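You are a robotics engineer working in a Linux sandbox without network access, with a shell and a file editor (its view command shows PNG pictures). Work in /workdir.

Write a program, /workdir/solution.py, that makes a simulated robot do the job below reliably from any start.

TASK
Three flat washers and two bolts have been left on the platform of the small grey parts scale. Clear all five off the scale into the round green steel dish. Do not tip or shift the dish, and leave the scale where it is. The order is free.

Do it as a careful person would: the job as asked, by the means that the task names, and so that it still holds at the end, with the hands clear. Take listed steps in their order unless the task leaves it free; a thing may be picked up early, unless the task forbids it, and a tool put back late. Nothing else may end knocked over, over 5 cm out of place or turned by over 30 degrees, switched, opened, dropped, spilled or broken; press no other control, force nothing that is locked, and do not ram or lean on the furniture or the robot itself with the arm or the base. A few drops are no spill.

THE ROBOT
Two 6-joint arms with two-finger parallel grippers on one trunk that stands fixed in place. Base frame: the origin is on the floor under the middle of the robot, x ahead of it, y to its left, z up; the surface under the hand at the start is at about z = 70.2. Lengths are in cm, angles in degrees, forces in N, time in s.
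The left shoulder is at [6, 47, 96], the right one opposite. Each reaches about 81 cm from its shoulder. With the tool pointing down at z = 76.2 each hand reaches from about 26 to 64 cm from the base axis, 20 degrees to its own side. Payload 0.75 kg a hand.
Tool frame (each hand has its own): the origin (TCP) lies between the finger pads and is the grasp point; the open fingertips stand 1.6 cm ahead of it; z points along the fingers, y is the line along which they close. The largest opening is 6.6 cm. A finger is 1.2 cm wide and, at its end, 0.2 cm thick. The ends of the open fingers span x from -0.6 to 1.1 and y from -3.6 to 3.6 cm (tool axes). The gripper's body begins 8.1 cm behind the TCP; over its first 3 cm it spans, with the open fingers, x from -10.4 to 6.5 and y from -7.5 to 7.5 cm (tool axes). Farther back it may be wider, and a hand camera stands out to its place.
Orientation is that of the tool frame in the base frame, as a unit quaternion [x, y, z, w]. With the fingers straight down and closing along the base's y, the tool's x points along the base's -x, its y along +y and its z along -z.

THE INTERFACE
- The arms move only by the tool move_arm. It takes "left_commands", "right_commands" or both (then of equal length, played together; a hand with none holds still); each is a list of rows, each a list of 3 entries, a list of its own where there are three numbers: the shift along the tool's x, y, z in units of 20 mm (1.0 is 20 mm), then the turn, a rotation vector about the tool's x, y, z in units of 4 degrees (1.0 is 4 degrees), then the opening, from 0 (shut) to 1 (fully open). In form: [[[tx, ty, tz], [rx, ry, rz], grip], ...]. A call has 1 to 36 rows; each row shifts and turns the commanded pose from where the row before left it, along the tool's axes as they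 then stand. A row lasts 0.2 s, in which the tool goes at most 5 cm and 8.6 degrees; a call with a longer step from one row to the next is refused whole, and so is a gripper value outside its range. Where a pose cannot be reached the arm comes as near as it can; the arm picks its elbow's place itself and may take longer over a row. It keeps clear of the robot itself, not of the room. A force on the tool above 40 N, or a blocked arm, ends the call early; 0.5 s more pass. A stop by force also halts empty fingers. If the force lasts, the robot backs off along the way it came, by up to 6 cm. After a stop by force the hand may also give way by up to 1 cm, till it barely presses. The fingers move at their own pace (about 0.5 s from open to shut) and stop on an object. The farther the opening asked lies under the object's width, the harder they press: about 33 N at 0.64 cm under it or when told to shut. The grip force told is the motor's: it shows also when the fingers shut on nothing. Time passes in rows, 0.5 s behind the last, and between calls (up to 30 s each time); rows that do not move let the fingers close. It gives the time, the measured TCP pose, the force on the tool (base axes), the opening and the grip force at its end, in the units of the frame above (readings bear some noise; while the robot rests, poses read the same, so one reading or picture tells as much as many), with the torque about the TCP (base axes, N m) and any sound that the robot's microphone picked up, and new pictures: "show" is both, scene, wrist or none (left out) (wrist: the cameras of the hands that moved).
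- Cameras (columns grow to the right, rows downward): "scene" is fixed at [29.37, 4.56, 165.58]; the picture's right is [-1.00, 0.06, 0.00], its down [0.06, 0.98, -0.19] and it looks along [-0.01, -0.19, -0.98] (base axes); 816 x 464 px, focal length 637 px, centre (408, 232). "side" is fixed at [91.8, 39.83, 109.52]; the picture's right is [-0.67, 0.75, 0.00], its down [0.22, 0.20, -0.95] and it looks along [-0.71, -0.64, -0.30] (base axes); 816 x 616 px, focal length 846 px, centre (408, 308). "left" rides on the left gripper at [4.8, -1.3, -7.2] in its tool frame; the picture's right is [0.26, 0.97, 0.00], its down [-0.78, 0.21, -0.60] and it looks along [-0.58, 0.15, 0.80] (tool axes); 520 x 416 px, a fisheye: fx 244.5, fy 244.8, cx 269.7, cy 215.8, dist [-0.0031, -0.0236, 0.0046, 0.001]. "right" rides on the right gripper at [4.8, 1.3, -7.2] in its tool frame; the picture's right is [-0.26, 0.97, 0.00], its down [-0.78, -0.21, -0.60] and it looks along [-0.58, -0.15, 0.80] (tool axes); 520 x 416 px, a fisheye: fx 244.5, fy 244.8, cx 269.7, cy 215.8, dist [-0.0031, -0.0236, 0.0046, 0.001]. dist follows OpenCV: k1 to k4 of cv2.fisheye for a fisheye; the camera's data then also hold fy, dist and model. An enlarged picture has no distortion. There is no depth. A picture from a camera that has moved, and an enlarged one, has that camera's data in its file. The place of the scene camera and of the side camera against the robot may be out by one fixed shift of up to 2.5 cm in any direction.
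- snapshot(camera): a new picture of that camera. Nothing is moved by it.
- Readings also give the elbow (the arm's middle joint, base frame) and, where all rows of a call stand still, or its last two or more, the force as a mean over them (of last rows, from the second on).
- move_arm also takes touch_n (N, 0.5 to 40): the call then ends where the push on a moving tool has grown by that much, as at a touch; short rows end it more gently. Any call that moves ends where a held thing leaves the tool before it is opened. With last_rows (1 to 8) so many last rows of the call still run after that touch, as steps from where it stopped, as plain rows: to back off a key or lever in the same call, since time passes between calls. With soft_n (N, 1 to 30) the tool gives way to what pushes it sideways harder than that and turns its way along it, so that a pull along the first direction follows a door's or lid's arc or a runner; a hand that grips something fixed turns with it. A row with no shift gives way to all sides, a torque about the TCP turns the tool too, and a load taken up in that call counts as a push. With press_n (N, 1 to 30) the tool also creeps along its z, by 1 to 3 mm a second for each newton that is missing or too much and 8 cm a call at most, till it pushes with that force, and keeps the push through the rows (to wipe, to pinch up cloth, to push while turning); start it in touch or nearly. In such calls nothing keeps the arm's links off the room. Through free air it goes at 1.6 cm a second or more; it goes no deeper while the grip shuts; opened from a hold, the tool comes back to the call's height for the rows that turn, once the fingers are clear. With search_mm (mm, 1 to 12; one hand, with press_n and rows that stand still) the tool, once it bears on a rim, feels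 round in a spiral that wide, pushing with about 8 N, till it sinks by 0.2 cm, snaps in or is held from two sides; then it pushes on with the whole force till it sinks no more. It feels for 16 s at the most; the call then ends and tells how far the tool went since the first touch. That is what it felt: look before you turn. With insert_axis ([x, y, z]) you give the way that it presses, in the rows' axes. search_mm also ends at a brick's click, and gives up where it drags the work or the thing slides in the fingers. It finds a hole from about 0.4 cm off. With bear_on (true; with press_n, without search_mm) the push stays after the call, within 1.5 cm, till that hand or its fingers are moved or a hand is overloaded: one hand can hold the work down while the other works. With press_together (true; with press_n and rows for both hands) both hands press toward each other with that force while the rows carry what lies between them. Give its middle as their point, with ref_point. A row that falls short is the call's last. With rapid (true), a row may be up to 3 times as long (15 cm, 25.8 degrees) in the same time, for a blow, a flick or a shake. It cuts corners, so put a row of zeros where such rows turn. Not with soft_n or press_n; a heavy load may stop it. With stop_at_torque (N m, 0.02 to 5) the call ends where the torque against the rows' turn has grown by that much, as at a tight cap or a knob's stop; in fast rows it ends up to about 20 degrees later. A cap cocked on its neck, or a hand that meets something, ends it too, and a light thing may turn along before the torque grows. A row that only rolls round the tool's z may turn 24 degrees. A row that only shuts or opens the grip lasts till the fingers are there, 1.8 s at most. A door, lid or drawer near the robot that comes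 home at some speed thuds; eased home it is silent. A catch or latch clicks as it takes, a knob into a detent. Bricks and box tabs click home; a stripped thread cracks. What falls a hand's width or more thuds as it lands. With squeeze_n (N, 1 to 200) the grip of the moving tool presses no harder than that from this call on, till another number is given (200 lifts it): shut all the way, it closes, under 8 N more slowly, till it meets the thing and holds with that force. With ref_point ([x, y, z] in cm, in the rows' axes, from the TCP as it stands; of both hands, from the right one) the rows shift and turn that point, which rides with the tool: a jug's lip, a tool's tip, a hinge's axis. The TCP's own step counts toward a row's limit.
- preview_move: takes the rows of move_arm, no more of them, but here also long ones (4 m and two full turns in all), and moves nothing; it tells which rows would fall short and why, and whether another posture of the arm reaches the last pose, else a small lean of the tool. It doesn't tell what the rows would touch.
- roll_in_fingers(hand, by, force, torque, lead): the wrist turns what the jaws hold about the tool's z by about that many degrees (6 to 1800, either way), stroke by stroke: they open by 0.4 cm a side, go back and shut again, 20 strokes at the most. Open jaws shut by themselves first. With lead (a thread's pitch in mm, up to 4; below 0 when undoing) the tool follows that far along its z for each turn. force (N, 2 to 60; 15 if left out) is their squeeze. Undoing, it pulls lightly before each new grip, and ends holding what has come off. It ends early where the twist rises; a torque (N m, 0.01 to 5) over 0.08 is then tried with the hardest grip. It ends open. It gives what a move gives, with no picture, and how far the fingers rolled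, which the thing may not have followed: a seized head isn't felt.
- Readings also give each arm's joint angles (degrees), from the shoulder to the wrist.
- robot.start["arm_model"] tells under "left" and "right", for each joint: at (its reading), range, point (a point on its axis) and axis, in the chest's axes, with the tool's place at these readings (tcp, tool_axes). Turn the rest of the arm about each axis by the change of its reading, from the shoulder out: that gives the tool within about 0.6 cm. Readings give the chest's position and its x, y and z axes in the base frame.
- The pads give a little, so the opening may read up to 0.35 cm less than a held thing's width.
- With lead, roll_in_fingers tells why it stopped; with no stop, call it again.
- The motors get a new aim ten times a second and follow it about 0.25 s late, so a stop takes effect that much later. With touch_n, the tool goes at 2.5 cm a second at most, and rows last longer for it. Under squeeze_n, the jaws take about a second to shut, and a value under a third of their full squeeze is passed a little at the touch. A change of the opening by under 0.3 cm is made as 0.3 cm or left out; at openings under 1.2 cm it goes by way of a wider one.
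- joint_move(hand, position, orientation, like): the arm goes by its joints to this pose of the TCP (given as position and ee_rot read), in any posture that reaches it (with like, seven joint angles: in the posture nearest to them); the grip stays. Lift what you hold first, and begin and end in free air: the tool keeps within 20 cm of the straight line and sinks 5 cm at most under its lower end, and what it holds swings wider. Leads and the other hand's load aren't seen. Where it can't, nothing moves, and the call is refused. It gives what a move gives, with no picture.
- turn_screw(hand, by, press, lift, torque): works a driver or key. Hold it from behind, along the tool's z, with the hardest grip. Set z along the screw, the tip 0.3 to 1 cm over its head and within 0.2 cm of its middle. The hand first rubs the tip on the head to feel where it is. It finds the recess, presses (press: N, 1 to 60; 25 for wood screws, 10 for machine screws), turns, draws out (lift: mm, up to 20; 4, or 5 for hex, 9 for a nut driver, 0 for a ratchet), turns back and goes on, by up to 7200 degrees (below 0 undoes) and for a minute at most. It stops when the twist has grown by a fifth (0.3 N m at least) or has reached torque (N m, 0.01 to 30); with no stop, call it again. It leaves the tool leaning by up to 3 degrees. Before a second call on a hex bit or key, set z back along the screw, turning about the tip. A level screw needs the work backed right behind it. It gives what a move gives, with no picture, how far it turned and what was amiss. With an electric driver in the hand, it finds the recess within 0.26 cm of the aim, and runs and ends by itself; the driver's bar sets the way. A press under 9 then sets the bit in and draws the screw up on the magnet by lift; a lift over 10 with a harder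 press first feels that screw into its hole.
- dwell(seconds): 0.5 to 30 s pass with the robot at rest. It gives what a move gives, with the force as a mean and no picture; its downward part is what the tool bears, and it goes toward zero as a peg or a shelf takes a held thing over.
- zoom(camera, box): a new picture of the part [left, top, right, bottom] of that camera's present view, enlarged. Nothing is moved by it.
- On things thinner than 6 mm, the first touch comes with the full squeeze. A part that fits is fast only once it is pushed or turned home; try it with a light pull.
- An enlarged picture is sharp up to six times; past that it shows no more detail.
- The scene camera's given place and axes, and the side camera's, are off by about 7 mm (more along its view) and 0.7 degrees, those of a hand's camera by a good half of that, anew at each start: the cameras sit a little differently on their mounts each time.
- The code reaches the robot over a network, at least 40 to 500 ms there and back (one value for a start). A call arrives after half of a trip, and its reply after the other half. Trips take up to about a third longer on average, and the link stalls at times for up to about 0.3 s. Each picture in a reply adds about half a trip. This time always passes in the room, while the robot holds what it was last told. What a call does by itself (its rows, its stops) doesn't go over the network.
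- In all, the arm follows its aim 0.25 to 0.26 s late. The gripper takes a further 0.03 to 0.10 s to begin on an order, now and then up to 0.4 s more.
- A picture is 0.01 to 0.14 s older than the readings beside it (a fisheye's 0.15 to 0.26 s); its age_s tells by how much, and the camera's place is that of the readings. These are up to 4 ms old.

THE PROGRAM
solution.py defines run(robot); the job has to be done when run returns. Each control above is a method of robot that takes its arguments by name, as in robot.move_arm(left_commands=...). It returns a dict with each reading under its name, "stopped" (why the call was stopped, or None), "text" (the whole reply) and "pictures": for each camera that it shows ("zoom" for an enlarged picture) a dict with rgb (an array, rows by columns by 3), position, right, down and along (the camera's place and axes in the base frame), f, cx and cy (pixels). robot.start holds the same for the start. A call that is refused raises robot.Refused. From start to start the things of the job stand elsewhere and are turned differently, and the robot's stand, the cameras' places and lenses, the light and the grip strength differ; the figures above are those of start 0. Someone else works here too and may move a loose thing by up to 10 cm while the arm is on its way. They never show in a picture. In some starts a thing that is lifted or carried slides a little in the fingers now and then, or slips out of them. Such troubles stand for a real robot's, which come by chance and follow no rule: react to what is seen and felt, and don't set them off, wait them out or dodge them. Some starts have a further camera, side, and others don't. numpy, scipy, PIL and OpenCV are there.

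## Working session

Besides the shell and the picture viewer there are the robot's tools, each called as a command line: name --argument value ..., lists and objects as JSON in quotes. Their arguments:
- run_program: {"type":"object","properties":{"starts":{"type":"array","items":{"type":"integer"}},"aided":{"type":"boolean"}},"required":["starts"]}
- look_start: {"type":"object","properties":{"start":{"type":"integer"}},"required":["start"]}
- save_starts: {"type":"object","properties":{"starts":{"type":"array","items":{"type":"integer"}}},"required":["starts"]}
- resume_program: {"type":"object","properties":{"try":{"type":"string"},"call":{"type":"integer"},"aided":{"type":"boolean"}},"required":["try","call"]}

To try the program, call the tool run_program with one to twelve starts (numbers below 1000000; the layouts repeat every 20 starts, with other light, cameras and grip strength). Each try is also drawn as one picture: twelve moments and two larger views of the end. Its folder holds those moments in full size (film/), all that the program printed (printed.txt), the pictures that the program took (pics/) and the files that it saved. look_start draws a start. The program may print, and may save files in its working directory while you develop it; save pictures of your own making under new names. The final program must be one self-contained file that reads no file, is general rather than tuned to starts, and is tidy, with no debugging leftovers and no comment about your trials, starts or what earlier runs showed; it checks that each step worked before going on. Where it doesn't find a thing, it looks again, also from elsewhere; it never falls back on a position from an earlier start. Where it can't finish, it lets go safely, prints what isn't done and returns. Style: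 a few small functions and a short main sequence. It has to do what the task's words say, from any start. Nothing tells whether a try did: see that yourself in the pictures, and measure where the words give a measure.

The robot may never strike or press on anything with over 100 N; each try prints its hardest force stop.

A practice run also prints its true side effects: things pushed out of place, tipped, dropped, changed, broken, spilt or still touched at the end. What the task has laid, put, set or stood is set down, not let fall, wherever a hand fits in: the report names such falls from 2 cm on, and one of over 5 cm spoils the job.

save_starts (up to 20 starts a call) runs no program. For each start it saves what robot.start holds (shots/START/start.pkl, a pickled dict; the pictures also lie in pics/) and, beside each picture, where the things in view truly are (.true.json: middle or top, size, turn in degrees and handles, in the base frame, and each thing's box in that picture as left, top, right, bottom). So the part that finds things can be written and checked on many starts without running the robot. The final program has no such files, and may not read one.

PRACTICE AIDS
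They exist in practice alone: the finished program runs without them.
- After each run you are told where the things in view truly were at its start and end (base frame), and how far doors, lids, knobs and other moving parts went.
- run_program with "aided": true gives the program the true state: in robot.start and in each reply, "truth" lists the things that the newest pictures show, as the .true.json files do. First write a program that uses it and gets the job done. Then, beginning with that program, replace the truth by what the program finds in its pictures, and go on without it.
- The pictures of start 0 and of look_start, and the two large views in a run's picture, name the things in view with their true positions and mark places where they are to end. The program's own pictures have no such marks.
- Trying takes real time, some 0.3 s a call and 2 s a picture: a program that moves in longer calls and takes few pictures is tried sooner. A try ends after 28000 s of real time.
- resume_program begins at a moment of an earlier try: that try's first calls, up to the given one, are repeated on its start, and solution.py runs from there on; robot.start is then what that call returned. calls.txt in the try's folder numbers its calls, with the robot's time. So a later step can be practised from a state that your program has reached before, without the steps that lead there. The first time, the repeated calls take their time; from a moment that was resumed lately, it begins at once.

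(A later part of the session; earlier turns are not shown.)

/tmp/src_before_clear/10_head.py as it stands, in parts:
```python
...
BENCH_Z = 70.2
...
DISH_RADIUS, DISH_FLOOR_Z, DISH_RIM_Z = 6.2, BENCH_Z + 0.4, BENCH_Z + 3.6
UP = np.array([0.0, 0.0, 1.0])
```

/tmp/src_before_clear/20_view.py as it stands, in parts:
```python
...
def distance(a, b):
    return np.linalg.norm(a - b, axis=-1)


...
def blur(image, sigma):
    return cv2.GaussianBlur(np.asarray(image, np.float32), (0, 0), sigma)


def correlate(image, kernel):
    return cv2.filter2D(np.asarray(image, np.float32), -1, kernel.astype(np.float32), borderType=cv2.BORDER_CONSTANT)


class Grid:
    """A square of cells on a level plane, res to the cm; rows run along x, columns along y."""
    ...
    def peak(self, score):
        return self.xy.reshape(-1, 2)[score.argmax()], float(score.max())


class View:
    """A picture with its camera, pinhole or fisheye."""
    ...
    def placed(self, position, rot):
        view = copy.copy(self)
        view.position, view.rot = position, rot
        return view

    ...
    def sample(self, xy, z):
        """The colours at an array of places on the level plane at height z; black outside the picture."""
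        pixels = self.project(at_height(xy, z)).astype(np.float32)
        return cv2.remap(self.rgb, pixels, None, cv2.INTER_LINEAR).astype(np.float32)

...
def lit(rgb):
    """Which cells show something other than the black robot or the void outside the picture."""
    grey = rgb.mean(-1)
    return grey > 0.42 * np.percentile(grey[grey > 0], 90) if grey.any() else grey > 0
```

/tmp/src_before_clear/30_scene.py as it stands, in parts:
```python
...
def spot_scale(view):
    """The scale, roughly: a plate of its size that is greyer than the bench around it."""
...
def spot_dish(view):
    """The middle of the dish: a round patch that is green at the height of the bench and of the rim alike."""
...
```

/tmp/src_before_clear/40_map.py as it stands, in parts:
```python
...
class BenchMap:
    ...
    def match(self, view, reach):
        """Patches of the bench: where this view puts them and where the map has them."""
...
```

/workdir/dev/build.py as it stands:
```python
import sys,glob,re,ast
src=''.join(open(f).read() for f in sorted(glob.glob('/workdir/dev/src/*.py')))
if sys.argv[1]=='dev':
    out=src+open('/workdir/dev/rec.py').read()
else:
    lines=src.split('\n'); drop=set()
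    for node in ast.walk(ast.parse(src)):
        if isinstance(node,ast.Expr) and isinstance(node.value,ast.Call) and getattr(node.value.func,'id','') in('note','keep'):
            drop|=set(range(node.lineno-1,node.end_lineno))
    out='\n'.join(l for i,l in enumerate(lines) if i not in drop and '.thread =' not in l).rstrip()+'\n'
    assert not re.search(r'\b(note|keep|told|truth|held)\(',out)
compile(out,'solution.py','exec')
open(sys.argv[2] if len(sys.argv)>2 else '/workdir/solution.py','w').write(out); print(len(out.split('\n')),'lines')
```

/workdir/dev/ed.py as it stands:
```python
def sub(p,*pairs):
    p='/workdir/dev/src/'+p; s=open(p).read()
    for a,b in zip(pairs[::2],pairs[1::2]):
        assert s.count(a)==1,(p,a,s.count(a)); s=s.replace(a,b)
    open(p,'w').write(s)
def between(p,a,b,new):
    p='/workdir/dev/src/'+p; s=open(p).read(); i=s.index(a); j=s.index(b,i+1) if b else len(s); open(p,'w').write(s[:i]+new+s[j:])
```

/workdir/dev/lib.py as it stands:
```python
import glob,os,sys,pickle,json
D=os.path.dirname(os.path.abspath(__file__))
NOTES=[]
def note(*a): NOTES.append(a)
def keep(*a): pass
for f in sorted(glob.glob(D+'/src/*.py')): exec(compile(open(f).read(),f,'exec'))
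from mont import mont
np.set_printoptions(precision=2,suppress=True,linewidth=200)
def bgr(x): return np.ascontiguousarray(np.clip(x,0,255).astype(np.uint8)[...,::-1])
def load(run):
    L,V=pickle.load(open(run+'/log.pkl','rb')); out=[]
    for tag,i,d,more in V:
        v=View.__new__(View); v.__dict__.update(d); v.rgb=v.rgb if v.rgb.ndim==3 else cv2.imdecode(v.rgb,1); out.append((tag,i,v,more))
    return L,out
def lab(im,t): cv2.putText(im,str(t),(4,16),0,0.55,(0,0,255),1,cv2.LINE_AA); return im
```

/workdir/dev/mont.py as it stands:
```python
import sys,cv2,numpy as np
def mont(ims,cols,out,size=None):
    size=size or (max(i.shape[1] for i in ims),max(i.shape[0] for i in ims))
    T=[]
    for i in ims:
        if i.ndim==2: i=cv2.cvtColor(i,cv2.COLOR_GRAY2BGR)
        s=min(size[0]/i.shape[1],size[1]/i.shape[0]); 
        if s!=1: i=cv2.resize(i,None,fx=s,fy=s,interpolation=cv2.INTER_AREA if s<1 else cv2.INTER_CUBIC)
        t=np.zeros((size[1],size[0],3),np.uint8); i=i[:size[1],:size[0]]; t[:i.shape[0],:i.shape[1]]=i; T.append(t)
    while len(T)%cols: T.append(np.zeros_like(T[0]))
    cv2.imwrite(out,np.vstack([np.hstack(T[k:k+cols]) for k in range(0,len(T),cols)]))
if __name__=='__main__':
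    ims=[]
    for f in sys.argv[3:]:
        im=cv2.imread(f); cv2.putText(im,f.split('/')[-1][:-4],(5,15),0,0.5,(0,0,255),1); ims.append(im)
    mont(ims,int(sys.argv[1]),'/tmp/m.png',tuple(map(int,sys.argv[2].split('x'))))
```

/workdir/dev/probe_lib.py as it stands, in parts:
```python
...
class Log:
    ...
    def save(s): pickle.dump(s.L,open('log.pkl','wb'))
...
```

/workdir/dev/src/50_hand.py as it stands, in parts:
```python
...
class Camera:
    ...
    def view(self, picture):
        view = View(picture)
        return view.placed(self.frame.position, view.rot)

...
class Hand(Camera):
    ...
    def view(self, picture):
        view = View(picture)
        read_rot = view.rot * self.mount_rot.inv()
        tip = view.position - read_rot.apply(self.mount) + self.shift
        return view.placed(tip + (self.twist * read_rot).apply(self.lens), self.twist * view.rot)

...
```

save_starts --starts '[5040,5041,5042,5043,5044,5045,5046,5047,5048,5049,5050,5051,5052,5053,5054,5055,5056,5057,5058,5059]'

```text
shots/5040: start.pkl, pics/000_scene.true.json, pics/000_right.true.json, pics/000_left.true.json, pics/000_side.true.json
shots/5041: start.pkl, pics/000_scene.true.json, pics/000_right.true.json, pics/000_left.true.json, pics/000_side.true.json
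shots/5042: start.pkl, pics/000_scene.true.json, pics/000_right.true.json, pics/000_left.true.json, pics/000_side.true.json
shots/5043: start.pkl, pics/000_scene.true.json, pics/000_right.true.json, pics/000_left.true.json, pics/000_side.true.json
shots/5044: start.pkl, pics/000_scene.true.json, pics/000_right.true.json, pics/000_left.true.json, pics/000_side.true.json
shots/5045: start.pkl, pics/000_scene.true.json, pics/000_right.true.json, pics/000_left.true.json, pics/000_side.true.json
shots/5046: start.pkl, pics/000_scene.true.json, pics/000_right.true.json, pics/000_left.true.json, pics/000_side.true.json
shots/5047: start.pkl, pics/000_scene.true.json, pics/000_right.true.json, pics/000_left.true.json, pics/000_side.true.json
shots/5048: start.pkl, pics/000_scene.true.json, pics/000_right.true.json, pics/000_left.true.json, pics/000_side.true.json
shots/5049: start.pkl, pics/000_scene.true.json, pics/000_right.true.json, pics/000_left.true.json, pics/000_side.true.json
shots/5050: start.pkl, pics/000_scene.true.json, pics/000_right.true.json, pics/000_left.true.json, pics/000_side.true.json
shots/5051: start.pkl, pics/000_scene.true.json, pics/000_right.true.json, pics/000_left.true.json, pics/000_side.true.json
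shots/5052: start.pkl, pics/000_scene.true.json, pics/000_right.true.json, pics/000_left.true.json, pics/000_side.true.json
shots/5053: start.pkl, pics/000_scene.true.json, pics/000_right.true.json, pics/000_left.true.json, pics/000_side.true.json
shots/5054: start.pkl, pics/000_scene.true.json, pics/000_right.true.json, pics/000_left.true.json, pics/000_side.true.json
shots/5055: start.pkl, pics/000_scene.true.json, pics/000_right.true.json, pics/000_left.true.json, pics/000_side.true.json
shots/5056: start.pkl, pics/000_scene.true.json, pics/000_right.true.json, pics/000_left.true.json, pics/000_side.true.json
shots/5057: start.pkl, pics/000_scene.true.json, pics/000_right.true.json, pics/000_left.true.json, pics/000_side.true.json
shots/5058: start.pkl, pics/000_scene.true.json, pics/000_right.true.json, pics/000_left.true.json, pics/000_side.true.json
shots/5059: start.pkl, pics/000_scene.true.json, pics/000_right.true.json, pics/000_left.true.json, pics/000_side.true.json
```

save_starts --starts '[5060,5061,5062,5063,5064,5065,5066,5067,5068,5069,5070,5071,5072,5073,5074,5075,5076,5077,5078,5079]'

```text
shots/5060: start.pkl, pics/000_scene.true.json, pics/000_right.true.json, pics/000_left.true.json, pics/000_side.true.json
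shots/5061: start.pkl, pics/000_scene.true.json, pics/000_right.true.json, pics/000_left.true.json, pics/000_side.true.json
shots/5062: start.pkl, pics/000_scene.true.json, pics/000_right.true.json, pics/000_left.true.json, pics/000_side.true.json
shots/5063: start.pkl, pics/000_scene.true.json, pics/000_right.true.json, pics/000_left.true.json, pics/000_side.true.json
shots/5064: start.pkl, pics/000_scene.true.json, pics/000_right.true.json, pics/000_left.true.json, pics/000_side.true.json
shots/5065: start.pkl, pics/000_scene.true.json, pics/000_right.true.json, pics/000_left.true.json, pics/000_side.true.json
shots/5066: start.pkl, pics/000_scene.true.json, pics/000_right.true.json, pics/000_left.true.json, pics/000_side.true.json
shots/5067: start.pkl, pics/000_scene.true.json, pics/000_right.true.json, pics/000_left.true.json, pics/000_side.true.json
shots/5068: start.pkl, pics/000_scene.true.json, pics/000_right.true.json, pics/000_left.true.json, pics/000_side.true.json
shots/5069: start.pkl, pics/000_scene.true.json, pics/000_right.true.json, pics/000_left.true.json, pics/000_side.true.json
shots/5070: start.pkl, pics/000_scene.true.json, pics/000_right.true.json, pics/000_left.true.json, pics/000_side.true.json
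shots/5071: start.pkl, pics/000_scene.true.json, pics/000_right.true.json, pics/000_left.true.json, pics/000_side.true.json
shots/5072: start.pkl, pics/000_scene.true.json, pics/000_right.true.json, pics/000_left.true.json, pics/000_side.true.json
shots/5073: start.pkl, pics/000_scene.true.json, pics/000_right.true.json, pics/000_left.true.json, pics/000_side.true.json
shots/5074: start.pkl, pics/000_scene.true.json, pics/000_right.true.json, pics/000_left.true.json, pics/000_side.true.json
shots/5075: start.pkl, pics/000_scene.true.json, pics/000_right.true.json, pics/000_left.true.json, pics/000_side.true.json
shots/5076: start.pkl, pics/000_scene.true.json, pics/000_right.true.json, pics/000_left.true.json, pics/000_side.true.json
shots/5077: start.pkl, pics/000_scene.true.json, pics/000_right.true.json, pics/000_left.true.json, pics/000_side.true.json
shots/5078: start.pkl, pics/000_scene.true.json, pics/000_right.true.json, pics/000_left.true.json, pics/000_side.true.json
shots/5079: start.pkl, pics/000_scene.true.json, pics/000_right.true.json, pics/000_left.true.json, pics/000_side.true.json
```

save_starts --starts '[5080,5081,5082,5083,5084,5085,5086,5087,5088,5089,5090,5091,5092,5093,5094,5095,5096,5097,5098,5099]'

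```text
shots/5080: start.pkl, pics/000_scene.true.json, pics/000_right.true.json, pics/000_left.true.json, pics/000_side.true.json
shots/5081: start.pkl, pics/000_scene.true.json, pics/000_right.true.json, pics/000_left.true.json, pics/000_side.true.json
shots/5082: start.pkl, pics/000_scene.true.json, pics/000_right.true.json, pics/000_left.true.json, pics/000_side.true.json
shots/5083: start.pkl, pics/000_scene.true.json, pics/000_right.true.json, pics/000_left.true.json, pics/000_side.true.json
shots/5084: start.pkl, pics/000_scene.true.json, pics/000_right.true.json, pics/000_left.true.json, pics/000_side.true.json
shots/5085: start.pkl, pics/000_scene.true.json, pics/000_right.true.json, pics/000_left.true.json, pics/000_side.true.json
shots/5086: start.pkl, pics/000_scene.true.json, pics/000_right.true.json, pics/000_left.true.json, pics/000_side.true.json
shots/5087: start.pkl, pics/000_scene.true.json, pics/000_right.true.json, pics/000_left.true.json, pics/000_side.true.json
shots/5088: start.pkl, pics/000_scene.true.json, pics/000_right.true.json, pics/000_left.true.json, pics/000_side.true.json
shots/5089: start.pkl, pics/000_scene.true.json, pics/000_right.true.json, pics/000_left.true.json, pics/000_side.true.json
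shots/5090: start.pkl, pics/000_scene.true.json, pics/000_right.true.json, pics/000_left.true.json, pics/000_side.true.json
shots/5091: start.pkl, pics/000_scene.true.json, pics/000_right.true.json, pics/000_left.true.json, pics/000_side.true.json
shots/5092: start.pkl, pics/000_scene.true.json, pics/000_right.true.json, pics/000_left.true.json, pics/000_side.true.json
shots/5093: start.pkl, pics/000_scene.true.json, pics/000_right.true.json, pics/000_left.true.json, pics/000_side.true.json
shots/5094: start.pkl, pics/000_scene.true.json, pics/000_right.true.json, pics/000_left.true.json, pics/000_side.true.json
shots/5095: start.pkl, pics/000_scene.true.json, pics/000_right.true.json, pics/000_left.true.json, pics/000_side.true.json
shots/5096: start.pkl, pics/000_scene.true.json, pics/000_right.true.json, pics/000_left.true.json, pics/000_side.true.json
shots/5097: start.pkl, pics/000_scene.true.json, pics/000_right.true.json, pics/000_left.true.json, pics/000_side.true.json
shots/5098: start.pkl, pics/000_scene.true.json, pics/000_right.true.json, pics/000_left.true.json, pics/000_side.true.json
shots/5099: start.pkl, pics/000_scene.true.json, pics/000_right.true.json, pics/000_left.true.json, pics/000_side.true.json
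```

save_starts --starts '[1008,5108,5128,5148,5168,5188,5208,5228,5248,5268,5288,5308,5328,5348,5368,5388,5408,5428,5448,5468]'

```text
shots/1008: start.pkl, pics/000_scene.true.json, pics/000_right.true.json, pics/000_left.true.json, pics/000_side.true.json
shots/5108: start.pkl, pics/000_scene.true.json, pics/000_right.true.json, pics/000_left.true.json, pics/000_side.true.json
shots/5128: start.pkl, pics/000_scene.true.json, pics/000_right.true.json, pics/000_left.true.json, pics/000_side.true.json
shots/5148: start.pkl, pics/000_scene.true.json, pics/000_right.true.json, pics/000_left.true.json, pics/000_side.true.json
shots/5168: start.pkl, pics/000_scene.true.json, pics/000_right.true.json, pics/000_left.true.json, pics/000_side.true.json
shots/5188: start.pkl, pics/000_scene.true.json, pics/000_right.true.json, pics/000_left.true.json, pics/000_side.true.json
shots/5208: start.pkl, pics/000_scene.true.json, pics/000_right.true.json, pics/000_left.true.json, pics/000_side.true.json
shots/5228: start.pkl, pics/000_scene.true.json, pics/000_right.true.json, pics/000_left.true.json, pics/000_side.true.json
shots/5248: start.pkl, pics/000_scene.true.json, pics/000_right.true.json, pics/000_left.true.json, pics/000_side.true.json
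shots/5268: start.pkl, pics/000_scene.true.json, pics/000_right.true.json, pics/000_left.true.json, pics/000_side.true.json
shots/5288: start.pkl, pics/000_scene.true.json, pics/000_right.true.json, pics/000_left.true.json, pics/000_side.true.json
shots/5308: start.pkl, pics/000_scene.true.json, pics/000_right.true.json, pics/000_left.true.json, pics/000_side.true.json
shots/5328: start.pkl, pics/000_scene.true.json, pics/000_right.true.json, pics/000_left.true.json, pics/000_side.true.json
shots/5348: start.pkl, pics/000_scene.true.json, pics/000_right.true.json, pics/000_left.true.json, pics/000_side.true.json
shots/5368: start.pkl, pics/000_scene.true.json, pics/000_right.true.json, pics/000_left.true.json, pics/000_side.true.json
shots/5388: start.pkl, pics/000_scene.true.json, pics/000_right.true.json, pics/000_left.true.json, pics/000_side.true.json
shots/5408: start.pkl, pics/000_scene.true.json, pics/000_right.true.json, pics/000_left.true.json, pics/000_side.true.json
shots/5428: start.pkl, pics/000_scene.true.json, pics/000_right.true.json, pics/000_left.true.json, pics/000_side.true.json
shots/5448: start.pkl, pics/000_scene.true.json, pics/000_right.true.json, pics/000_left.true.json, pics/000_side.true.json
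shots/5468: start.pkl, pics/000_scene.true.json, pics/000_right.true.json, pics/000_left.true.json, pics/000_side.true.json
```

```bash
cd /workdir/dev && cat > t_wide.py <<'E'
from lib import *
R=[]
for s in sorted(int(os.path.basename(d)) for d in glob.glob('../shots/*') if os.path.basename(d).isdigit()):
    if s<1000: continue
    st=pickle.load(open(f'../shots/{s}/start.pkl','rb')); v=View(st['pictures']['scene'])
    T=json.load(open(f'../shots/{s}/pics/000_scene.true.json'))['things']
    S=[t for t in T if t['name']=='parts scale']; D=[t for t in T if t['name']=='washer dish']
    NOTES.clear(); sc=spot_scale(v); ss=NOTES[-1][1]; d=spot_dish(v); ds=NOTES[-1][1]
    g=Grid((45,0),20,2); rgb=v.sample(g.xy,BENCH_Z); sat=(rgb[...,1]>=250).mean(); br=np.median(rgb.mean(-1))
    es=distance(sc.xy,np.array(S[0]['centre'][:2])) if sc and S else -1
    ed=distance(d,np.array(D[0]['centre'][:2])) if d is not None and D else -1
    hs=[(st['pictures'][h]['rgb'][:200,100:420,1]>=250).mean() for h in('left','right')]
    R.append((s,ss,es,ds,ed,sat,br,*hs))
R=np.array(R); np.save('/tmp/R.npy',R)
print('start scale_score err dish_score err sat bright handsat')
for name,k in(('scale score',R[:,1]),('dish score',R[:,3]),('sat',-R[:,5]),('dark',R[:,6]),('hand sat',-R[:,7:].max(1)),('scale err',-R[:,2]),('dish err',-R[:,4])):
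    print(name); print(R[np.argsort(k)[:6]])
E
time python3 t_wide.py
```

```text
start scale_score err dish_score err sat bright handsat
scale score
[[1008.      0.69   -1.      0.78    0.6     0.6   249.33    0.06    0.  ]
 [5093.      1.29    1.75    0.85    1.8     0.01  179.67    0.      0.  ]
 [5073.      1.45    0.22    0.8     0.64    0.01  127.67    0.      0.  ]
 [5017.      1.46    0.94    0.84    0.92    0.    149.67    0.      0.  ]
 [5268.      1.46    0.5     0.89    0.2     0.    170.33    0.      0.  ]
 [5018.      1.51    1.08    0.87    0.58    0.01  180.67    0.      0.  ]]
dish score
[[5208.      1.79    0.71    0.35    1.34    0.    155.33    0.      0.  ]
 [5348.      1.65    0.71    0.47    0.89    0.    152.      0.      0.  ]
 [5061.      1.84    0.2     0.53    0.32    0.    151.      0.      0.  ]
 [5080.      1.55    0.81    0.56    0.22    0.    128.      0.      0.  ]
 [5368.      1.85    1.61    0.6     0.89    0.02  180.33    0.      0.  ]
 [5027.      1.88    1.17    0.61    1.35    0.     96.      0.      0.  ]]
sat
[[1008.      0.69   -1.      0.78    0.6     0.6   249.33    0.06    0.  ]
 [5072.      1.67    0.57    0.88    0.92    0.13  197.      0.      0.01]
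 [5057.      1.84    1.04    0.86    0.61    0.11  193.67    0.      0.02]
 [5468.      1.73    0.89    0.81    0.72    0.08  202.33    0.      0.  ]
 [5026.      1.62    1.2     0.89    0.85    0.08  203.67    0.      0.  ]
 [5096.      1.77    0.5     0.86    0.61    0.07  203.      0.      0.03]]
dark
[[5027.      1.88    1.17    0.61    1.35    0.     96.      0.      0.  ]
 [5006.      1.85    2.61    0.74    2.38    0.    114.67    0.      0.  ]
 [5044.      1.81    1.14    0.77    0.3     0.    125.      0.      0.  ]
 [5053.      1.58    0.67    0.8     0.67    0.    127.      0.      0.01]
 [5013.      1.76    1.43    0.77    1.25    0.    127.33    0.      0.  ]
 [5073.      1.45    0.22    0.8     0.64    0.01  127.67    0.      0.  ]]
hand sat
[[5084.      1.83    0.22    0.81    0.3     0.    170.67    0.      0.17]
 [1008.      0.69   -1.      0.78    0.6     0.6   249.33    0.06    0.  ]
 [5188.      1.74    0.45    0.74    0.45    0.03  206.67    0.05    0.  ]
 [5096.      1.77    0.5     0.86    0.61    0.07  203.      0.      0.03]
 [5048.      1.76    1.14    0.89    1.      0.    177.33    0.03    0.  ]
 [5074.      1.8     1.4     0.92    1.22    0.    177.      0.03    0.01]]
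scale err
[[5228.      1.68    2.98    0.86    1.84    0.03  176.33    0.      0.  ]
 [5037.      1.73    2.75    0.87    2.42    0.    156.33    0.01    0.01]
 [5083.      1.69    2.73    0.94    2.19    0.04  187.67    0.      0.  ]
 [5006.      1.85    2.61    0.74    2.38    0.    114.67    0.      0.  ]
 [5029.      1.81    2.55    0.83    2.15    0.    155.      0.      0.  ]
 [5007.      1.8     2.45    0.8     2.31    0.    141.67    0.      0.  ]]
dish err
[[5090.      1.72    1.98    0.74    2.92    0.    154.33    0.      0.  ]
 [5308.      1.79    1.75    0.66    2.61    0.    166.67    0.      0.  ]
 [5037.      1.73    2.75    0.87    2.42    0.    156.33    0.01    0.01]
 [5010.      1.66    1.94    0.75    2.4     0.01  166.33    0.      0.  ]
 [5006.      1.85    2.61    0.74    2.38    0.    114.67    0.      0.  ]
 [5007.      1.8     2.45    0.8     2.31    0.    141.67    0.      0.  ]]
real	0m18.666s
user	0m17.815s
sys	0m1.084s
```

```bash
cd /workdir/dev && python3 - <<'E'
from ed import *
between('30_scene.py','def spot_dish(view):',None,'''def match_dish(view):
    """The best place for a round patch that is green at the height of the bench and of the rim alike; its score."""
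    grid = Grid((40, 0), 45, 5)
    green, other = True, False
    for z in (BENCH_Z, DISH_RIM_Z):
        rgb = view.sample(grid.xy, z)
        seen = lit(rgb)
        tint = blur(np.log(rgb + 8) @ [-0.75, 1, -0.25], 0.7)
        here = (tint > np.median(tint[seen]) + 0.1) & rgb.any(-1)
        green, other = green & here, other | (seen & ~here)
    radius = np.linalg.norm(Grid((0, 0), 8, 5).xy, axis=-1) - DISH_RADIUS
    template = -np.sign(radius) * (np.abs(radius) < 1.5)
    return grid.peak(correlate(1.0 * green - other, template / np.abs(template).sum()))


def spot_dish(view):
    """The middle of the dish, or None. From close by the camera's height matters, so that is fitted too."""
    offsets = np.linspace(-1, 1, 5) if view.position[2] < DISH_RIM_Z + 15 else [0]
    matches = [match_dish(view.placed(view.position + offset * UP, view.rot)) for offset in offsets]
    xy, score = max(matches, key=lambda match: match[1])
    note('spot_dish', score, xy)
    return xy if score > 0.3 else None


''')
E
python3 build.py dev
```

```text
1095 lines
```

run_program --starts '[1008,5208,5027,5228,5037,5084,5093,5072]' --aided true

```text
start 1008: the program ran to its end; ended at 538 s after 337 calls; force stops 0; side effects: none; picture: runs/030_start1008/film.png
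truly, at the start (base frame, cm): bolt middle [52.4, -4.4, 72.9], turned 61.0 degrees; washer dish middle [24.6, 7.2, 72.0], turned -99.0 degrees; bolt middle [59.4, -8.3, 72.9], turned 61.0 degrees; washer middle [48.2, -10.1, 72.1], turned -29.0 degrees; washer middle [52.5, -12.5, 72.1], turned -29.0 degrees; washer middle [56.9, -14.9, 72.1], turned -29.0 degrees; parts scale middle [56.7, -9.1, 71.1], turned 61.0 degrees; fuel bottle cap middle [60.0, -35.0, 88.6], turned -90.0 degrees; fuel bottle middle [60.0, -35.0, 79.7], turned -90.0 degrees; funnel middle [62.0, -49.0, 75.2], turned -90.0 degrees; spark plugs carton middle [56.5, 22.5, 72.9], turned -99.0 degrees; hose clips carton middle [56.5, -65.5, 73.7], turned -76.0 degrees; parts scale tare button middle [66.9, -8.5, 72.1], slid to -0.0 (shut 0.0, open 0.2)
truly, at the end (base frame, cm): bolt middle [26.1, 7.8, 71.5], turned 43.0 degrees; washer dish middle [24.6, 7.2, 72.0], turned -99.0 degrees; bolt middle [21.7, 7.1, 71.2], turned 119.0 degrees; washer middle [23.8, 8.8, 70.7], turned 28.0 degrees; washer middle [24.2, 11.1, 70.9], turned -23.0 degrees; washer middle [25.2, 8.8, 71.4], turned -32.0 degrees; parts scale middle [56.7, -9.1, 71.1], turned 61.0 degrees; fuel bottle cap middle [60.0, -35.0, 88.6], turned -90.0 degrees; fuel bottle middle [60.0, -35.0, 79.7], turned -90.0 degrees; funnel middle [62.0, -49.0, 75.2], turned -90.0 degrees; hose clips carton middle [56.5, -65.5, 73.7], turned -76.0 degrees; tool box lid middle [69.3, 53.1, 79.9], turned to -0.0 degrees (shut 0.0, open 100.0); spark plugs carton middle [56.5, 22.5, 72.9], turned -99.0 degrees
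truly, parts that move: parts scale tare button slides from 0 (shut) to 2 (open) mm: -0 at the start, -0 to -0 on the way, -0 at the end; crimper anvil slides from 0 (shut) to 11 (open) mm: -0 at the start, -0 to -0 on the way, -0 at the end; crimper jaws turns from 0 (shut) to 6 (open) degrees: -0 at the start, -0 to -0 on the way, -0 at the end; left tool box latch turns from 0 (shut) to 60 (open) degrees: 0 at the start, 0 to 0 on the way, 0 at the end; tool box lid turns from 0 (shut) to 100 (open) degrees: -0 at the start, -0 to -0 on the way, -0 at the end; right tool box latch turns from 0 (shut) to 60 (open) degrees: 0 at the start, 0 to 0 on the way, 0 at the end

start 5208: the program ran to its end; ended at 316 s after 287 calls; force stops 0; side effects: none; picture: runs/030_start5208/film.png
truly, at the start (base frame, cm): bolt middle [52.4, -4.4, 72.9], turned 61.0 degrees; washer dish middle [24.6, 7.2, 72.0], turned -99.0 degrees; bolt middle [59.4, -8.3, 72.9], turned 61.0 degrees; washer middle [48.2, -10.1, 72.1], turned -29.0 degrees; washer middle [52.5, -12.5, 72.1], turned -29.0 degrees; washer middle [56.9, -14.9, 72.1], turned -29.0 degrees; parts scale middle [56.7, -9.1, 71.1], turned 61.0 degrees; fuel bottle cap middle [60.0, -35.0, 88.6], turned -90.0 degrees; fuel bottle middle [60.0, -35.0, 79.7], turned -90.0 degrees; spark plugs carton middle [56.5, 22.5, 72.9], turned -99.0 degrees; right tool box latch middle [56.8, 38.8, 76.4], turned to 0.0 degrees (shut 0.0, open 60.0); funnel middle [62.0, -49.0, 75.2], turned -90.0 degrees; parts scale tare button middle [66.9, -8.5, 72.1], slid to -0.0 (shut 0.0, open 0.2)
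truly, at the end (base frame, cm): bolt middle [23.0, 7.8, 71.5], turned 85.0 degrees; washer dish middle [24.6, 7.2, 72.0], turned -99.0 degrees; bolt middle [26.8, 10.2, 71.2], turned 132.0 degrees; washer middle [26.3, 7.6, 70.9], turned -65.0 degrees; washer middle [25.6, 8.9, 70.7], turned -39.0 degrees; washer middle [25.5, 6.2, 71.0], turned -83.0 degrees; parts scale middle [56.7, -9.0, 71.1], turned 61.0 degrees; fuel bottle cap middle [60.0, -35.0, 88.6], turned -90.0 degrees; crimper anvil middle [51.8, 64.4, 81.9], slid to -0.0 (shut 0.0, open 1.1); rubber mallet middle [39.4, 60.3, 73.2], turned -126.0 degrees; right tool box latch middle [56.8, 38.8, 76.4], turned to 0.0 degrees (shut 0.0, open 60.0); crimper jaws middle [48.3, 63.9, 72.8], turned to -0.0 degrees (shut 0.0, open 6.0); fuel bottle middle [60.0, -35.0, 79.7], turned -90.0 degrees; left tool box latch middle [56.0, 66.8, 76.4], turned to 0.0 degrees (shut 0.0, open 60.0); funnel middle [62.0, -49.0, 75.2], turned -90.0 degrees; hose clips carton middle [56.5, -65.5, 73.7], turned -76.0 degrees
truly, parts that move: right tool box latch turns from 0 (shut) to 60 (open) degrees: 0 at the start, 0 to 0 on the way, 0 at the end; parts scale tare button slides from 0 (shut) to 2 (open) mm: -0 at the start, -0 to -0 on the way, -0 at the end; crimper anvil slides from 0 (shut) to 11 (open) mm: -0 at the start, -0 to -0 on the way, -0 at the end; crimper jaws turns from 0 (shut) to 6 (open) degrees: -0 at the start, -0 to -0 on the way, -0 at the end; left tool box latch turns from 0 (shut) to 60 (open) degrees: 0 at the start, 0 to 0 on the way, 0 at the end; tool box lid turns from 0 (shut) to 100 (open) degrees: -0 at the start, -0 to -0 on the way, -0 at the end

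start 5027: the program ran to its end; ended at 432 s after 287 calls; force stops 1, the hardest at 40 N; side effects: none; picture: runs/030_start5027/film.png
truly, at the start (base frame, cm): bolt middle [43.3, -14.4, 72.9], turned 3.0 degrees; washer dish middle [22.6, -13.1, 72.0], turned 110.0 degrees; bolt middle [43.7, -22.4, 72.9], turned 3.0 degrees; washer middle [36.2, -13.8, 72.1], turned -87.0 degrees; washer middle [36.5, -18.8, 72.1], turned -87.0 degrees; washer middle [36.8, -23.8, 72.1], turned -87.0 degrees; parts scale middle [41.6, -20.5, 71.1], turned 3.0 degrees; fuel bottle cap middle [55.0, -40.0, 88.6], turned -90.0 degrees; fuel bottle middle [55.0, -40.0, 79.7], turned -90.0 degrees; parts scale tare button middle [47.5, -28.8, 72.1], slid to -0.0 (shut 0.0, open 0.2); spark plugs carton middle [51.5, 17.5, 72.9], turned -99.0 degrees; funnel middle [57.0, -54.0, 75.2], turned -90.0 degrees; hose clips carton middle [51.5, -70.5, 73.7], turned -76.0 degrees
truly, at the end (base frame, cm): bolt middle [23.8, -11.4, 71.4], turned 6.0 degrees; washer dish middle [22.6, -13.1, 72.0], turned 110.0 degrees; bolt middle [23.7, -13.7, 71.8], turned 4.0 degrees; washer middle [22.8, -13.0, 70.7], turned -134.0 degrees; washer middle [25.2, -14.2, 70.7], turned -130.0 degrees; washer middle [22.7, -13.2, 71.0], turned -122.0 degrees; parts scale middle [41.6, -20.4, 71.1], turned 3.0 degrees; fuel bottle cap middle [55.0, -40.0, 88.6], turned -90.0 degrees; rubber mallet middle [34.4, 55.3, 73.2], turned -126.0 degrees; fuel bottle middle [55.0, -40.0, 79.7], turned -90.0 degrees; parts scale tare button middle [47.5, -28.7, 72.1], slid to -0.0 (shut 0.0, open 0.2); funnel middle [57.0, -54.0, 75.2], turned -90.0 degrees; hose clips carton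 middle [51.5, -70.5, 73.7], turned -76.0 degrees; spark plugs carton middle [51.5, 17.5, 72.9], turned -99.0 degrees
truly, parts that move: parts scale tare button slides from 0 (shut) to 2 (open) mm: -0 at the start, -0 to -0 on the way, -0 at the end; crimper anvil slides from 0 (shut) to 11 (open) mm: -0 at the start, -0 to -0 on the way, -0 at the end; crimper jaws turns from 0 (shut) to 6 (open) degrees: -0 at the start, -0 to -0 on the way, -0 at the end; tool box lid turns from 0 (shut) to 100 (open) degrees: -0 at the start, -0 to -0 on the way, -0 at the end; left tool box latch turns from 0 (shut) to 60 (open) degrees: 0 at the start, 0 to 0 on the way, 0 at the end; right tool box latch turns from 0 (shut) to 60 (open) degrees: 0 at the start, 0 to 0 on the way, 0 at the end
Not done: 1 of the 3 washers not seen in the dish.

start 5228: the program ran to its end; ended at 451 s after 300 calls; force stops 0; side effects: none; picture: runs/030_start5228/film.png
truly, at the start (base frame, cm): bolt middle [52.4, -4.4, 72.9], turned 61.0 degrees; washer dish middle [24.6, 7.2, 72.0], turned -99.0 degrees; bolt middle [59.4, -8.3, 72.9], turned 61.0 degrees; washer middle [48.2, -10.1, 72.1], turned -29.0 degrees; washer middle [52.5, -12.5, 72.1], turned -29.0 degrees; washer middle [56.9, -14.9, 72.1], turned -29.0 degrees; parts scale middle [56.7, -9.1, 71.1], turned 61.0 degrees; fuel bottle cap middle [60.0, -35.0, 88.6], turned -90.0 degrees; fuel bottle middle [60.0, -35.0, 79.7], turned -90.0 degrees; funnel middle [62.0, -49.0, 75.2], turned -90.0 degrees; parts scale tare button middle [66.9, -8.5, 72.1], slid to -0.0 (shut 0.0, open 0.2); spark plugs carton middle [56.5, 22.5, 72.9], turned -99.0 degrees
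truly, at the end (base frame, cm): bolt middle [25.2, 8.0, 71.4], turned 95.0 degrees; washer dish middle [24.6, 7.2, 72.0], turned -99.0 degrees; bolt middle [23.6, 8.1, 71.7], turned 84.0 degrees; washer middle [22.7, 6.8, 71.0], turned -62.0 degrees; washer middle [23.4, 8.0, 70.7], turned -72.0 degrees; washer middle [26.6, 7.1, 70.7], turned -35.0 degrees; parts scale middle [56.7, -9.1, 71.1], turned 61.0 degrees; crimper anvil middle [51.8, 64.4, 81.9], slid to -0.0 (shut 0.0, open 1.1); fuel bottle cap middle [60.0, -35.0, 88.6], turned -90.0 degrees; rubber mallet middle [39.4, 60.3, 73.2], turned -126.0 degrees; right tool box latch middle [56.8, 38.8, 76.4], turned to 0.0 degrees (shut 0.0, open 60.0); crimper jaws middle [48.3, 63.9, 72.8], turned to -0.0 degrees (shut 0.0, open 6.0); fuel bottle middle [60.0, -35.0, 79.7], turned -90.0 degrees; left tool box latch middle [56.0, 66.8, 76.4], turned to 0.0 degrees (shut 0.0, open 60.0); funnel middle [62.0, -49.0, 75.2], turned -90.0 degrees; hose clips carton middle [56.5, -65.5, 73.7], turned -76.0 degrees
truly, parts that move: parts scale tare button slides from 0 (shut) to 2 (open) mm: -0 at the start, -0 to -0 on the way, -0 at the end; crimper anvil slides from 0 (shut) to 11 (open) mm: -0 at the start, -0 to -0 on the way, -0 at the end; right tool box latch turns from 0 (shut) to 60 (open) degrees: 0 at the start, 0 to 0 on the way, 0 at the end; crimper jaws turns from 0 (shut) to 6 (open) degrees: -0 at the start, -0 to -0 on the way, -0 at the end; left tool box latch turns from 0 (shut) to 60 (open) degrees: 0 at the start, 0 to 0 on the way, 0 at the end; tool box lid turns from 0 (shut) to 100 (open) degrees: -0 at the start, -0 to -0 on the way, -0 at the end

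start 5037: the program ran to its end; ended at 305 s after 278 calls; force stops 0; side effects: none; picture: runs/030_start5037/film.png
truly, at the start (base frame, cm): bolt middle [53.3, 0.7, 72.9], turned -16.0 degrees; washer dish middle [25.7, -1.0, 72.0], turned 111.0 degrees; bolt middle [51.1, -7.0, 72.9], turned -16.0 degrees; washer middle [46.8, 3.6, 72.1], turned -106.0 degrees; washer middle [45.4, -1.2, 72.1], turned -106.0 degrees; washer middle [44.1, -6.0, 72.1], turned -106.0 degrees; parts scale middle [49.7, -4.5, 71.1], turned -16.0 degrees; spark plugs carton middle [56.5, 22.5, 72.9], turned -99.0 degrees; fuel bottle cap middle [60.0, -35.0, 88.6], turned -90.0 degrees; parts scale tare button middle [52.6, -14.3, 72.1], slid to -0.0 (shut 0.0, open 0.2); fuel bottle middle [60.0, -35.0, 79.7], turned -90.0 degrees
truly, at the end (base frame, cm): bolt middle [27.6, -1.0, 71.7], turned -20.0 degrees; washer dish middle [25.7, -1.0, 72.0], turned 111.0 degrees; bolt middle [26.1, -2.9, 71.6], turned -2.0 degrees; washer middle [26.6, -1.2, 70.7], turned -111.0 degrees; washer middle [27.5, -0.8, 71.0], turned -105.0 degrees; washer middle [24.3, -2.0, 70.7], turned -133.0 degrees; parts scale middle [49.7, -4.5, 71.1], turned -16.0 degrees; fuel bottle cap middle [60.0, -35.0, 88.6], turned -90.0 degrees; crimper anvil middle [51.9, 64.4, 81.9], slid to -0.0 (shut 0.0, open 1.1); rubber mallet middle [39.4, 60.3, 73.2], turned -126.0 degrees; right tool box latch middle [56.8, 38.8, 76.4], turned to 0.0 degrees (shut 0.0, open 60.0); crimper jaws middle [48.3, 63.9, 72.8], turned to -0.0 degrees (shut 0.0, open 6.0); fuel bottle middle [60.0, -35.0, 79.7], turned -90.0 degrees; left tool box latch middle [56.0, 66.7, 76.4], turned to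 0.0 degrees (shut 0.0, open 60.0); funnel middle [62.0, -49.0, 75.2], turned -90.0 degrees; hose clips carton middle [56.5, -65.5, 73.7], turned -76.0 degrees
truly, parts that move: parts scale tare button slides from 0 (shut) to 2 (open) mm: -0 at the start, -0 to -0 on the way, -0 at the end; crimper anvil slides from 0 (shut) to 11 (open) mm: -0 at the start, -0 to -0 on the way, -0 at the end; crimper jaws turns from 0 (shut) to 6 (open) degrees: -0 at the start, -0 to -0 on the way, -0 at the end; left tool box latch turns from 0 (shut) to 60 (open) degrees: 0 at the start, 0 to 0 on the way, 0 at the end; tool box lid turns from 0 (shut) to 100 (open) degrees: -0 at the start, -0 to -0 on the way, -0 at the end; right tool box latch turns from 0 (shut) to 60 (open) degrees: 0 at the start, 0 to 0 on the way, 0 at the end

start 5084: the program ran to its end; ended at 331 s after 264 calls; force stops 0; side effects: none; picture: runs/030_start5084/film.png
truly, at the start (base frame, cm): bolt middle [47.6, -4.1, 72.9], turned 61.0 degrees; washer dish middle [26.1, -4.6, 72.0], turned 163.0 degrees; bolt middle [54.6, -7.9, 72.9], turned 61.0 degrees; washer middle [43.4, -9.8, 72.1], turned -29.0 degrees; washer middle [47.8, -12.1, 72.1], turned -29.0 degrees; washer middle [52.1, -14.5, 72.1], turned -29.0 degrees; parts scale middle [51.9, -8.7, 71.1], turned 61.0 degrees; fuel bottle cap middle [60.0, -35.0, 88.6], turned -90.0 degrees; fuel bottle middle [60.0, -35.0, 79.7], turned -90.0 degrees; spark plugs carton middle [56.5, 22.5, 72.9], turned -99.0 degrees; funnel middle [62.0, -49.0, 75.2], turned -90.0 degrees; parts scale tare button middle [62.1, -8.0, 72.1], slid to -0.0 (shut 0.0, open 0.2); right tool box latch middle [56.8, 38.8,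 76.4], turned to 0.0 degrees (shut 0.0, open 60.0)
truly, at the end (base frame, cm): bolt middle [27.6, -4.5, 71.7], turned 64.0 degrees; washer dish middle [26.1, -4.6, 72.0], turned 163.0 degrees; bolt middle [24.3, -4.1, 71.5], turned 80.0 degrees; washer middle [27.3, -4.7, 70.7], turned -26.0 degrees; washer middle [24.7, -4.9, 70.7], turned -44.0 degrees; washer middle [27.4, -4.3, 71.0], turned -26.0 degrees; parts scale middle [51.9, -8.7, 71.1], turned 61.0 degrees; crimper anvil middle [51.9, 64.4, 81.9], slid to -0.0 (shut 0.0, open 1.1); fuel bottle cap middle [60.0, -35.0, 88.6], turned -90.0 degrees; rubber mallet middle [39.4, 60.3, 73.2], turned -126.0 degrees; right tool box latch middle [56.8, 38.8, 76.4], turned to 0.0 degrees (shut 0.0, open 60.0); crimper jaws middle [48.3, 63.9, 72.8], turned to -0.0 degrees (shut 0.0, open 6.0); fuel bottle middle [60.0, -35.0, 79.7], turned -90.0 degrees; left tool box latch middle [56.0, 66.7, 76.4], turned to 0.0 degrees (shut 0.0, open 60.0); funnel middle [62.0, -49.0, 75.2], turned -90.0 degrees; hose clips carton middle [56.5, -65.5, 73.7], turned -76.0 degrees
truly, parts that move: parts scale tare button slides from 0 (shut) to 2 (open) mm: -0 at the start, -0 to -0 on the way, -0 at the end; right tool box latch turns from 0 (shut) to 60 (open) degrees: 0 at the start, 0 to 0 on the way, 0 at the end; crimper anvil slides from 0 (shut) to 11 (open) mm: -0 at the start, -0 to -0 on the way, -0 at the end; crimper jaws turns from 0 (shut) to 6 (open) degrees: -0 at the start, -0 to -0 on the way, -0 at the end; left tool box latch turns from 0 (shut) to 60 (open) degrees: 0 at the start, 0 to 0 on the way, 0 at the end; tool box lid turns from 0 (shut) to 100 (open) degrees: -0 at the start, -0 to -0 on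 the way, -0 at the end

start 5093: the program ran to its end; ended at 453 s after 393 calls; force stops 0; side effects: none; picture: runs/030_start5093/film.png
truly, at the start (base frame, cm): bolt middle [50.8, -3.8, 72.9], turned -21.0 degrees; washer dish middle [25.5, 7.2, 72.0], turned -12.0 degrees; bolt middle [47.8, -11.2, 72.9], turned -21.0 degrees; washer middle [44.6, -0.3, 72.1], turned -111.0 degrees; washer middle [42.8, -4.9, 72.1], turned -111.0 degrees; washer middle [40.9, -9.6, 72.1], turned -111.0 degrees; parts scale middle [46.7, -8.6, 71.1], turned -21.0 degrees; parts scale tare button middle [48.7, -18.6, 72.1], slid to -0.0 (shut 0.0, open 0.2); fuel bottle cap middle [60.0, -35.0, 88.6], turned -90.0 degrees; spark plugs carton middle [56.5, 22.5, 72.9], turned -99.0 degrees; fuel bottle middle [60.0, -35.0, 79.7], turned -90.0 degrees; right tool box latch middle [56.8, 38.8, 76.4], turned to 0.0 degrees (shut 0.0, open 60.0)
truly, at the end (base frame, cm): bolt middle [25.3, 8.4, 71.5], turned -4.0 degrees; washer dish middle [25.5, 7.2, 72.0], turned -12.0 degrees; bolt middle [25.7, 5.0, 72.0], turned 11.0 degrees; washer middle [27.2, 5.0, 71.2], turned -110.0 degrees; washer middle [26.1, 6.1, 70.7], turned -149.0 degrees; washer middle [25.9, 6.1, 71.0], turned -108.0 degrees; parts scale middle [46.7, -8.6, 71.1], turned -21.0 degrees; fuel bottle cap middle [60.0, -35.0, 88.6], turned -90.0 degrees; crimper anvil middle [51.9, 64.4, 81.9], slid to -0.0 (shut 0.0, open 1.1); right tool box latch middle [56.8, 38.8, 76.4], turned to 0.0 degrees (shut 0.0, open 60.0); rubber mallet middle [39.4, 60.3, 73.2], turned -126.0 degrees; crimper jaws middle [48.3, 63.9, 72.8], turned to -0.0 degrees (shut 0.0, open 6.0); fuel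 bottle middle [60.0, -35.0, 79.7], turned -90.0 degrees; left tool box latch middle [56.0, 66.7, 76.4], turned to 0.0 degrees (shut 0.0, open 60.0); funnel middle [62.0, -49.0, 75.2], turned -90.0 degrees; hose clips carton middle [56.5, -65.5, 73.7], turned -76.0 degrees
truly, parts that move: parts scale tare button slides from 0 (shut) to 2 (open) mm: -0 at the start, -0 to -0 on the way, -0 at the end; right tool box latch turns from 0 (shut) to 60 (open) degrees: 0 at the start, 0 to 0 on the way, 0 at the end; crimper anvil slides from 0 (shut) to 11 (open) mm: -0 at the start, -0 to -0 on the way, -0 at the end; crimper jaws turns from 0 (shut) to 6 (open) degrees: -0 at the start, -0 to -0 on the way, -0 at the end; left tool box latch turns from 0 (shut) to 60 (open) degrees: 0 at the start, 0 to 0 on the way, 0 at the end; tool box lid turns from 0 (shut) to 100 (open) degrees: -0 at the start, -0 to -0 on the way, -0 at the end

start 5072: the program ran to its end; ended at 361 s after 300 calls; force stops 0; side effects: none; picture: runs/030_start5072/film.png
truly, at the start (base frame, cm): bolt middle [52.0, 3.2, 72.9], turned 26.0 degrees; washer dish middle [30.0, -2.5, 72.0], turned -108.0 degrees; bolt middle [55.6, -4.0, 72.9], turned 26.0 degrees; washer middle [45.3, 0.9, 72.1], turned -64.0 degrees; washer middle [47.5, -3.6, 72.1], turned -64.0 degrees; washer middle [49.8, -8.0, 72.1], turned -64.0 degrees; parts scale middle [52.9, -3.1, 71.1], turned 26.0 degrees; spark plugs carton middle [61.5, 27.5, 72.9], turned -99.0 degrees; fuel bottle cap middle [65.0, -30.0, 88.6], turned -90.0 degrees; parts scale tare button middle [61.7, -8.4, 72.1], slid to -0.0 (shut 0.0, open 0.2); right tool box latch middle [61.8, 43.8, 76.4], turned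 to 0.0 degrees (shut 0.0, open 60.0); fuel bottle middle [65.0, -30.0, 79.7], turned -90.0 degrees
truly, at the end (base frame, cm): bolt middle [31.3, -1.9, 71.7], turned 4.0 degrees; washer dish middle [30.0, -2.5, 72.0], turned -108.0 degrees; bolt middle [30.5, -3.4, 71.5], turned 0.0 degrees; washer middle [30.8, -3.8, 70.7], turned -68.0 degrees; washer middle [31.0, -1.9, 70.9], turned -63.0 degrees; washer middle [45.7, -7.9, 70.3], turned -75.0 degrees; parts scale middle [52.9, -3.1, 71.1], turned 27.0 degrees; crimper anvil middle [56.9, 69.4, 81.9], slid to -0.0 (shut 0.0, open 1.1); right tool box latch middle [61.8, 43.8, 76.4], turned to 0.0 degrees (shut 0.0, open 60.0); fuel bottle cap middle [65.0, -30.0, 88.6], turned -90.0 degrees; rubber mallet middle [44.4, 65.3, 73.2], turned -126.0 degrees; crimper jaws middle [53.3, 68.9, 72.8], turned to -0.0 degrees (shut 0.0, open 6.0); hose clips carton middle [61.5, -60.5, 73.7], turned -76.0 degrees; fuel bottle middle [65.0, -30.0, 79.7], turned -90.0 degrees; funnel middle [67.0, -44.0, 75.2], turned -90.0 degrees
truly, parts that move: parts scale tare button slides from 0 (shut) to 2 (open) mm: -0 at the start, -0 to -0 on the way, -0 at the end; right tool box latch turns from 0 (shut) to 60 (open) degrees: 0 at the start, 0 to 0 on the way, 0 at the end; crimper anvil slides from 0 (shut) to 11 (open) mm: -0 at the start, -0 to -0 on the way, -0 at the end; crimper jaws turns from 0 (shut) to 6 (open) degrees: -0 at the start, -0 to -0 on the way, -0 at the end; left tool box latch turns from 0 (shut) to 60 (open) degrees: 0 at the start, 0 to 0 on the way, 0 at the end
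Not done: 1 of the 3 washers not seen in the dish.
```

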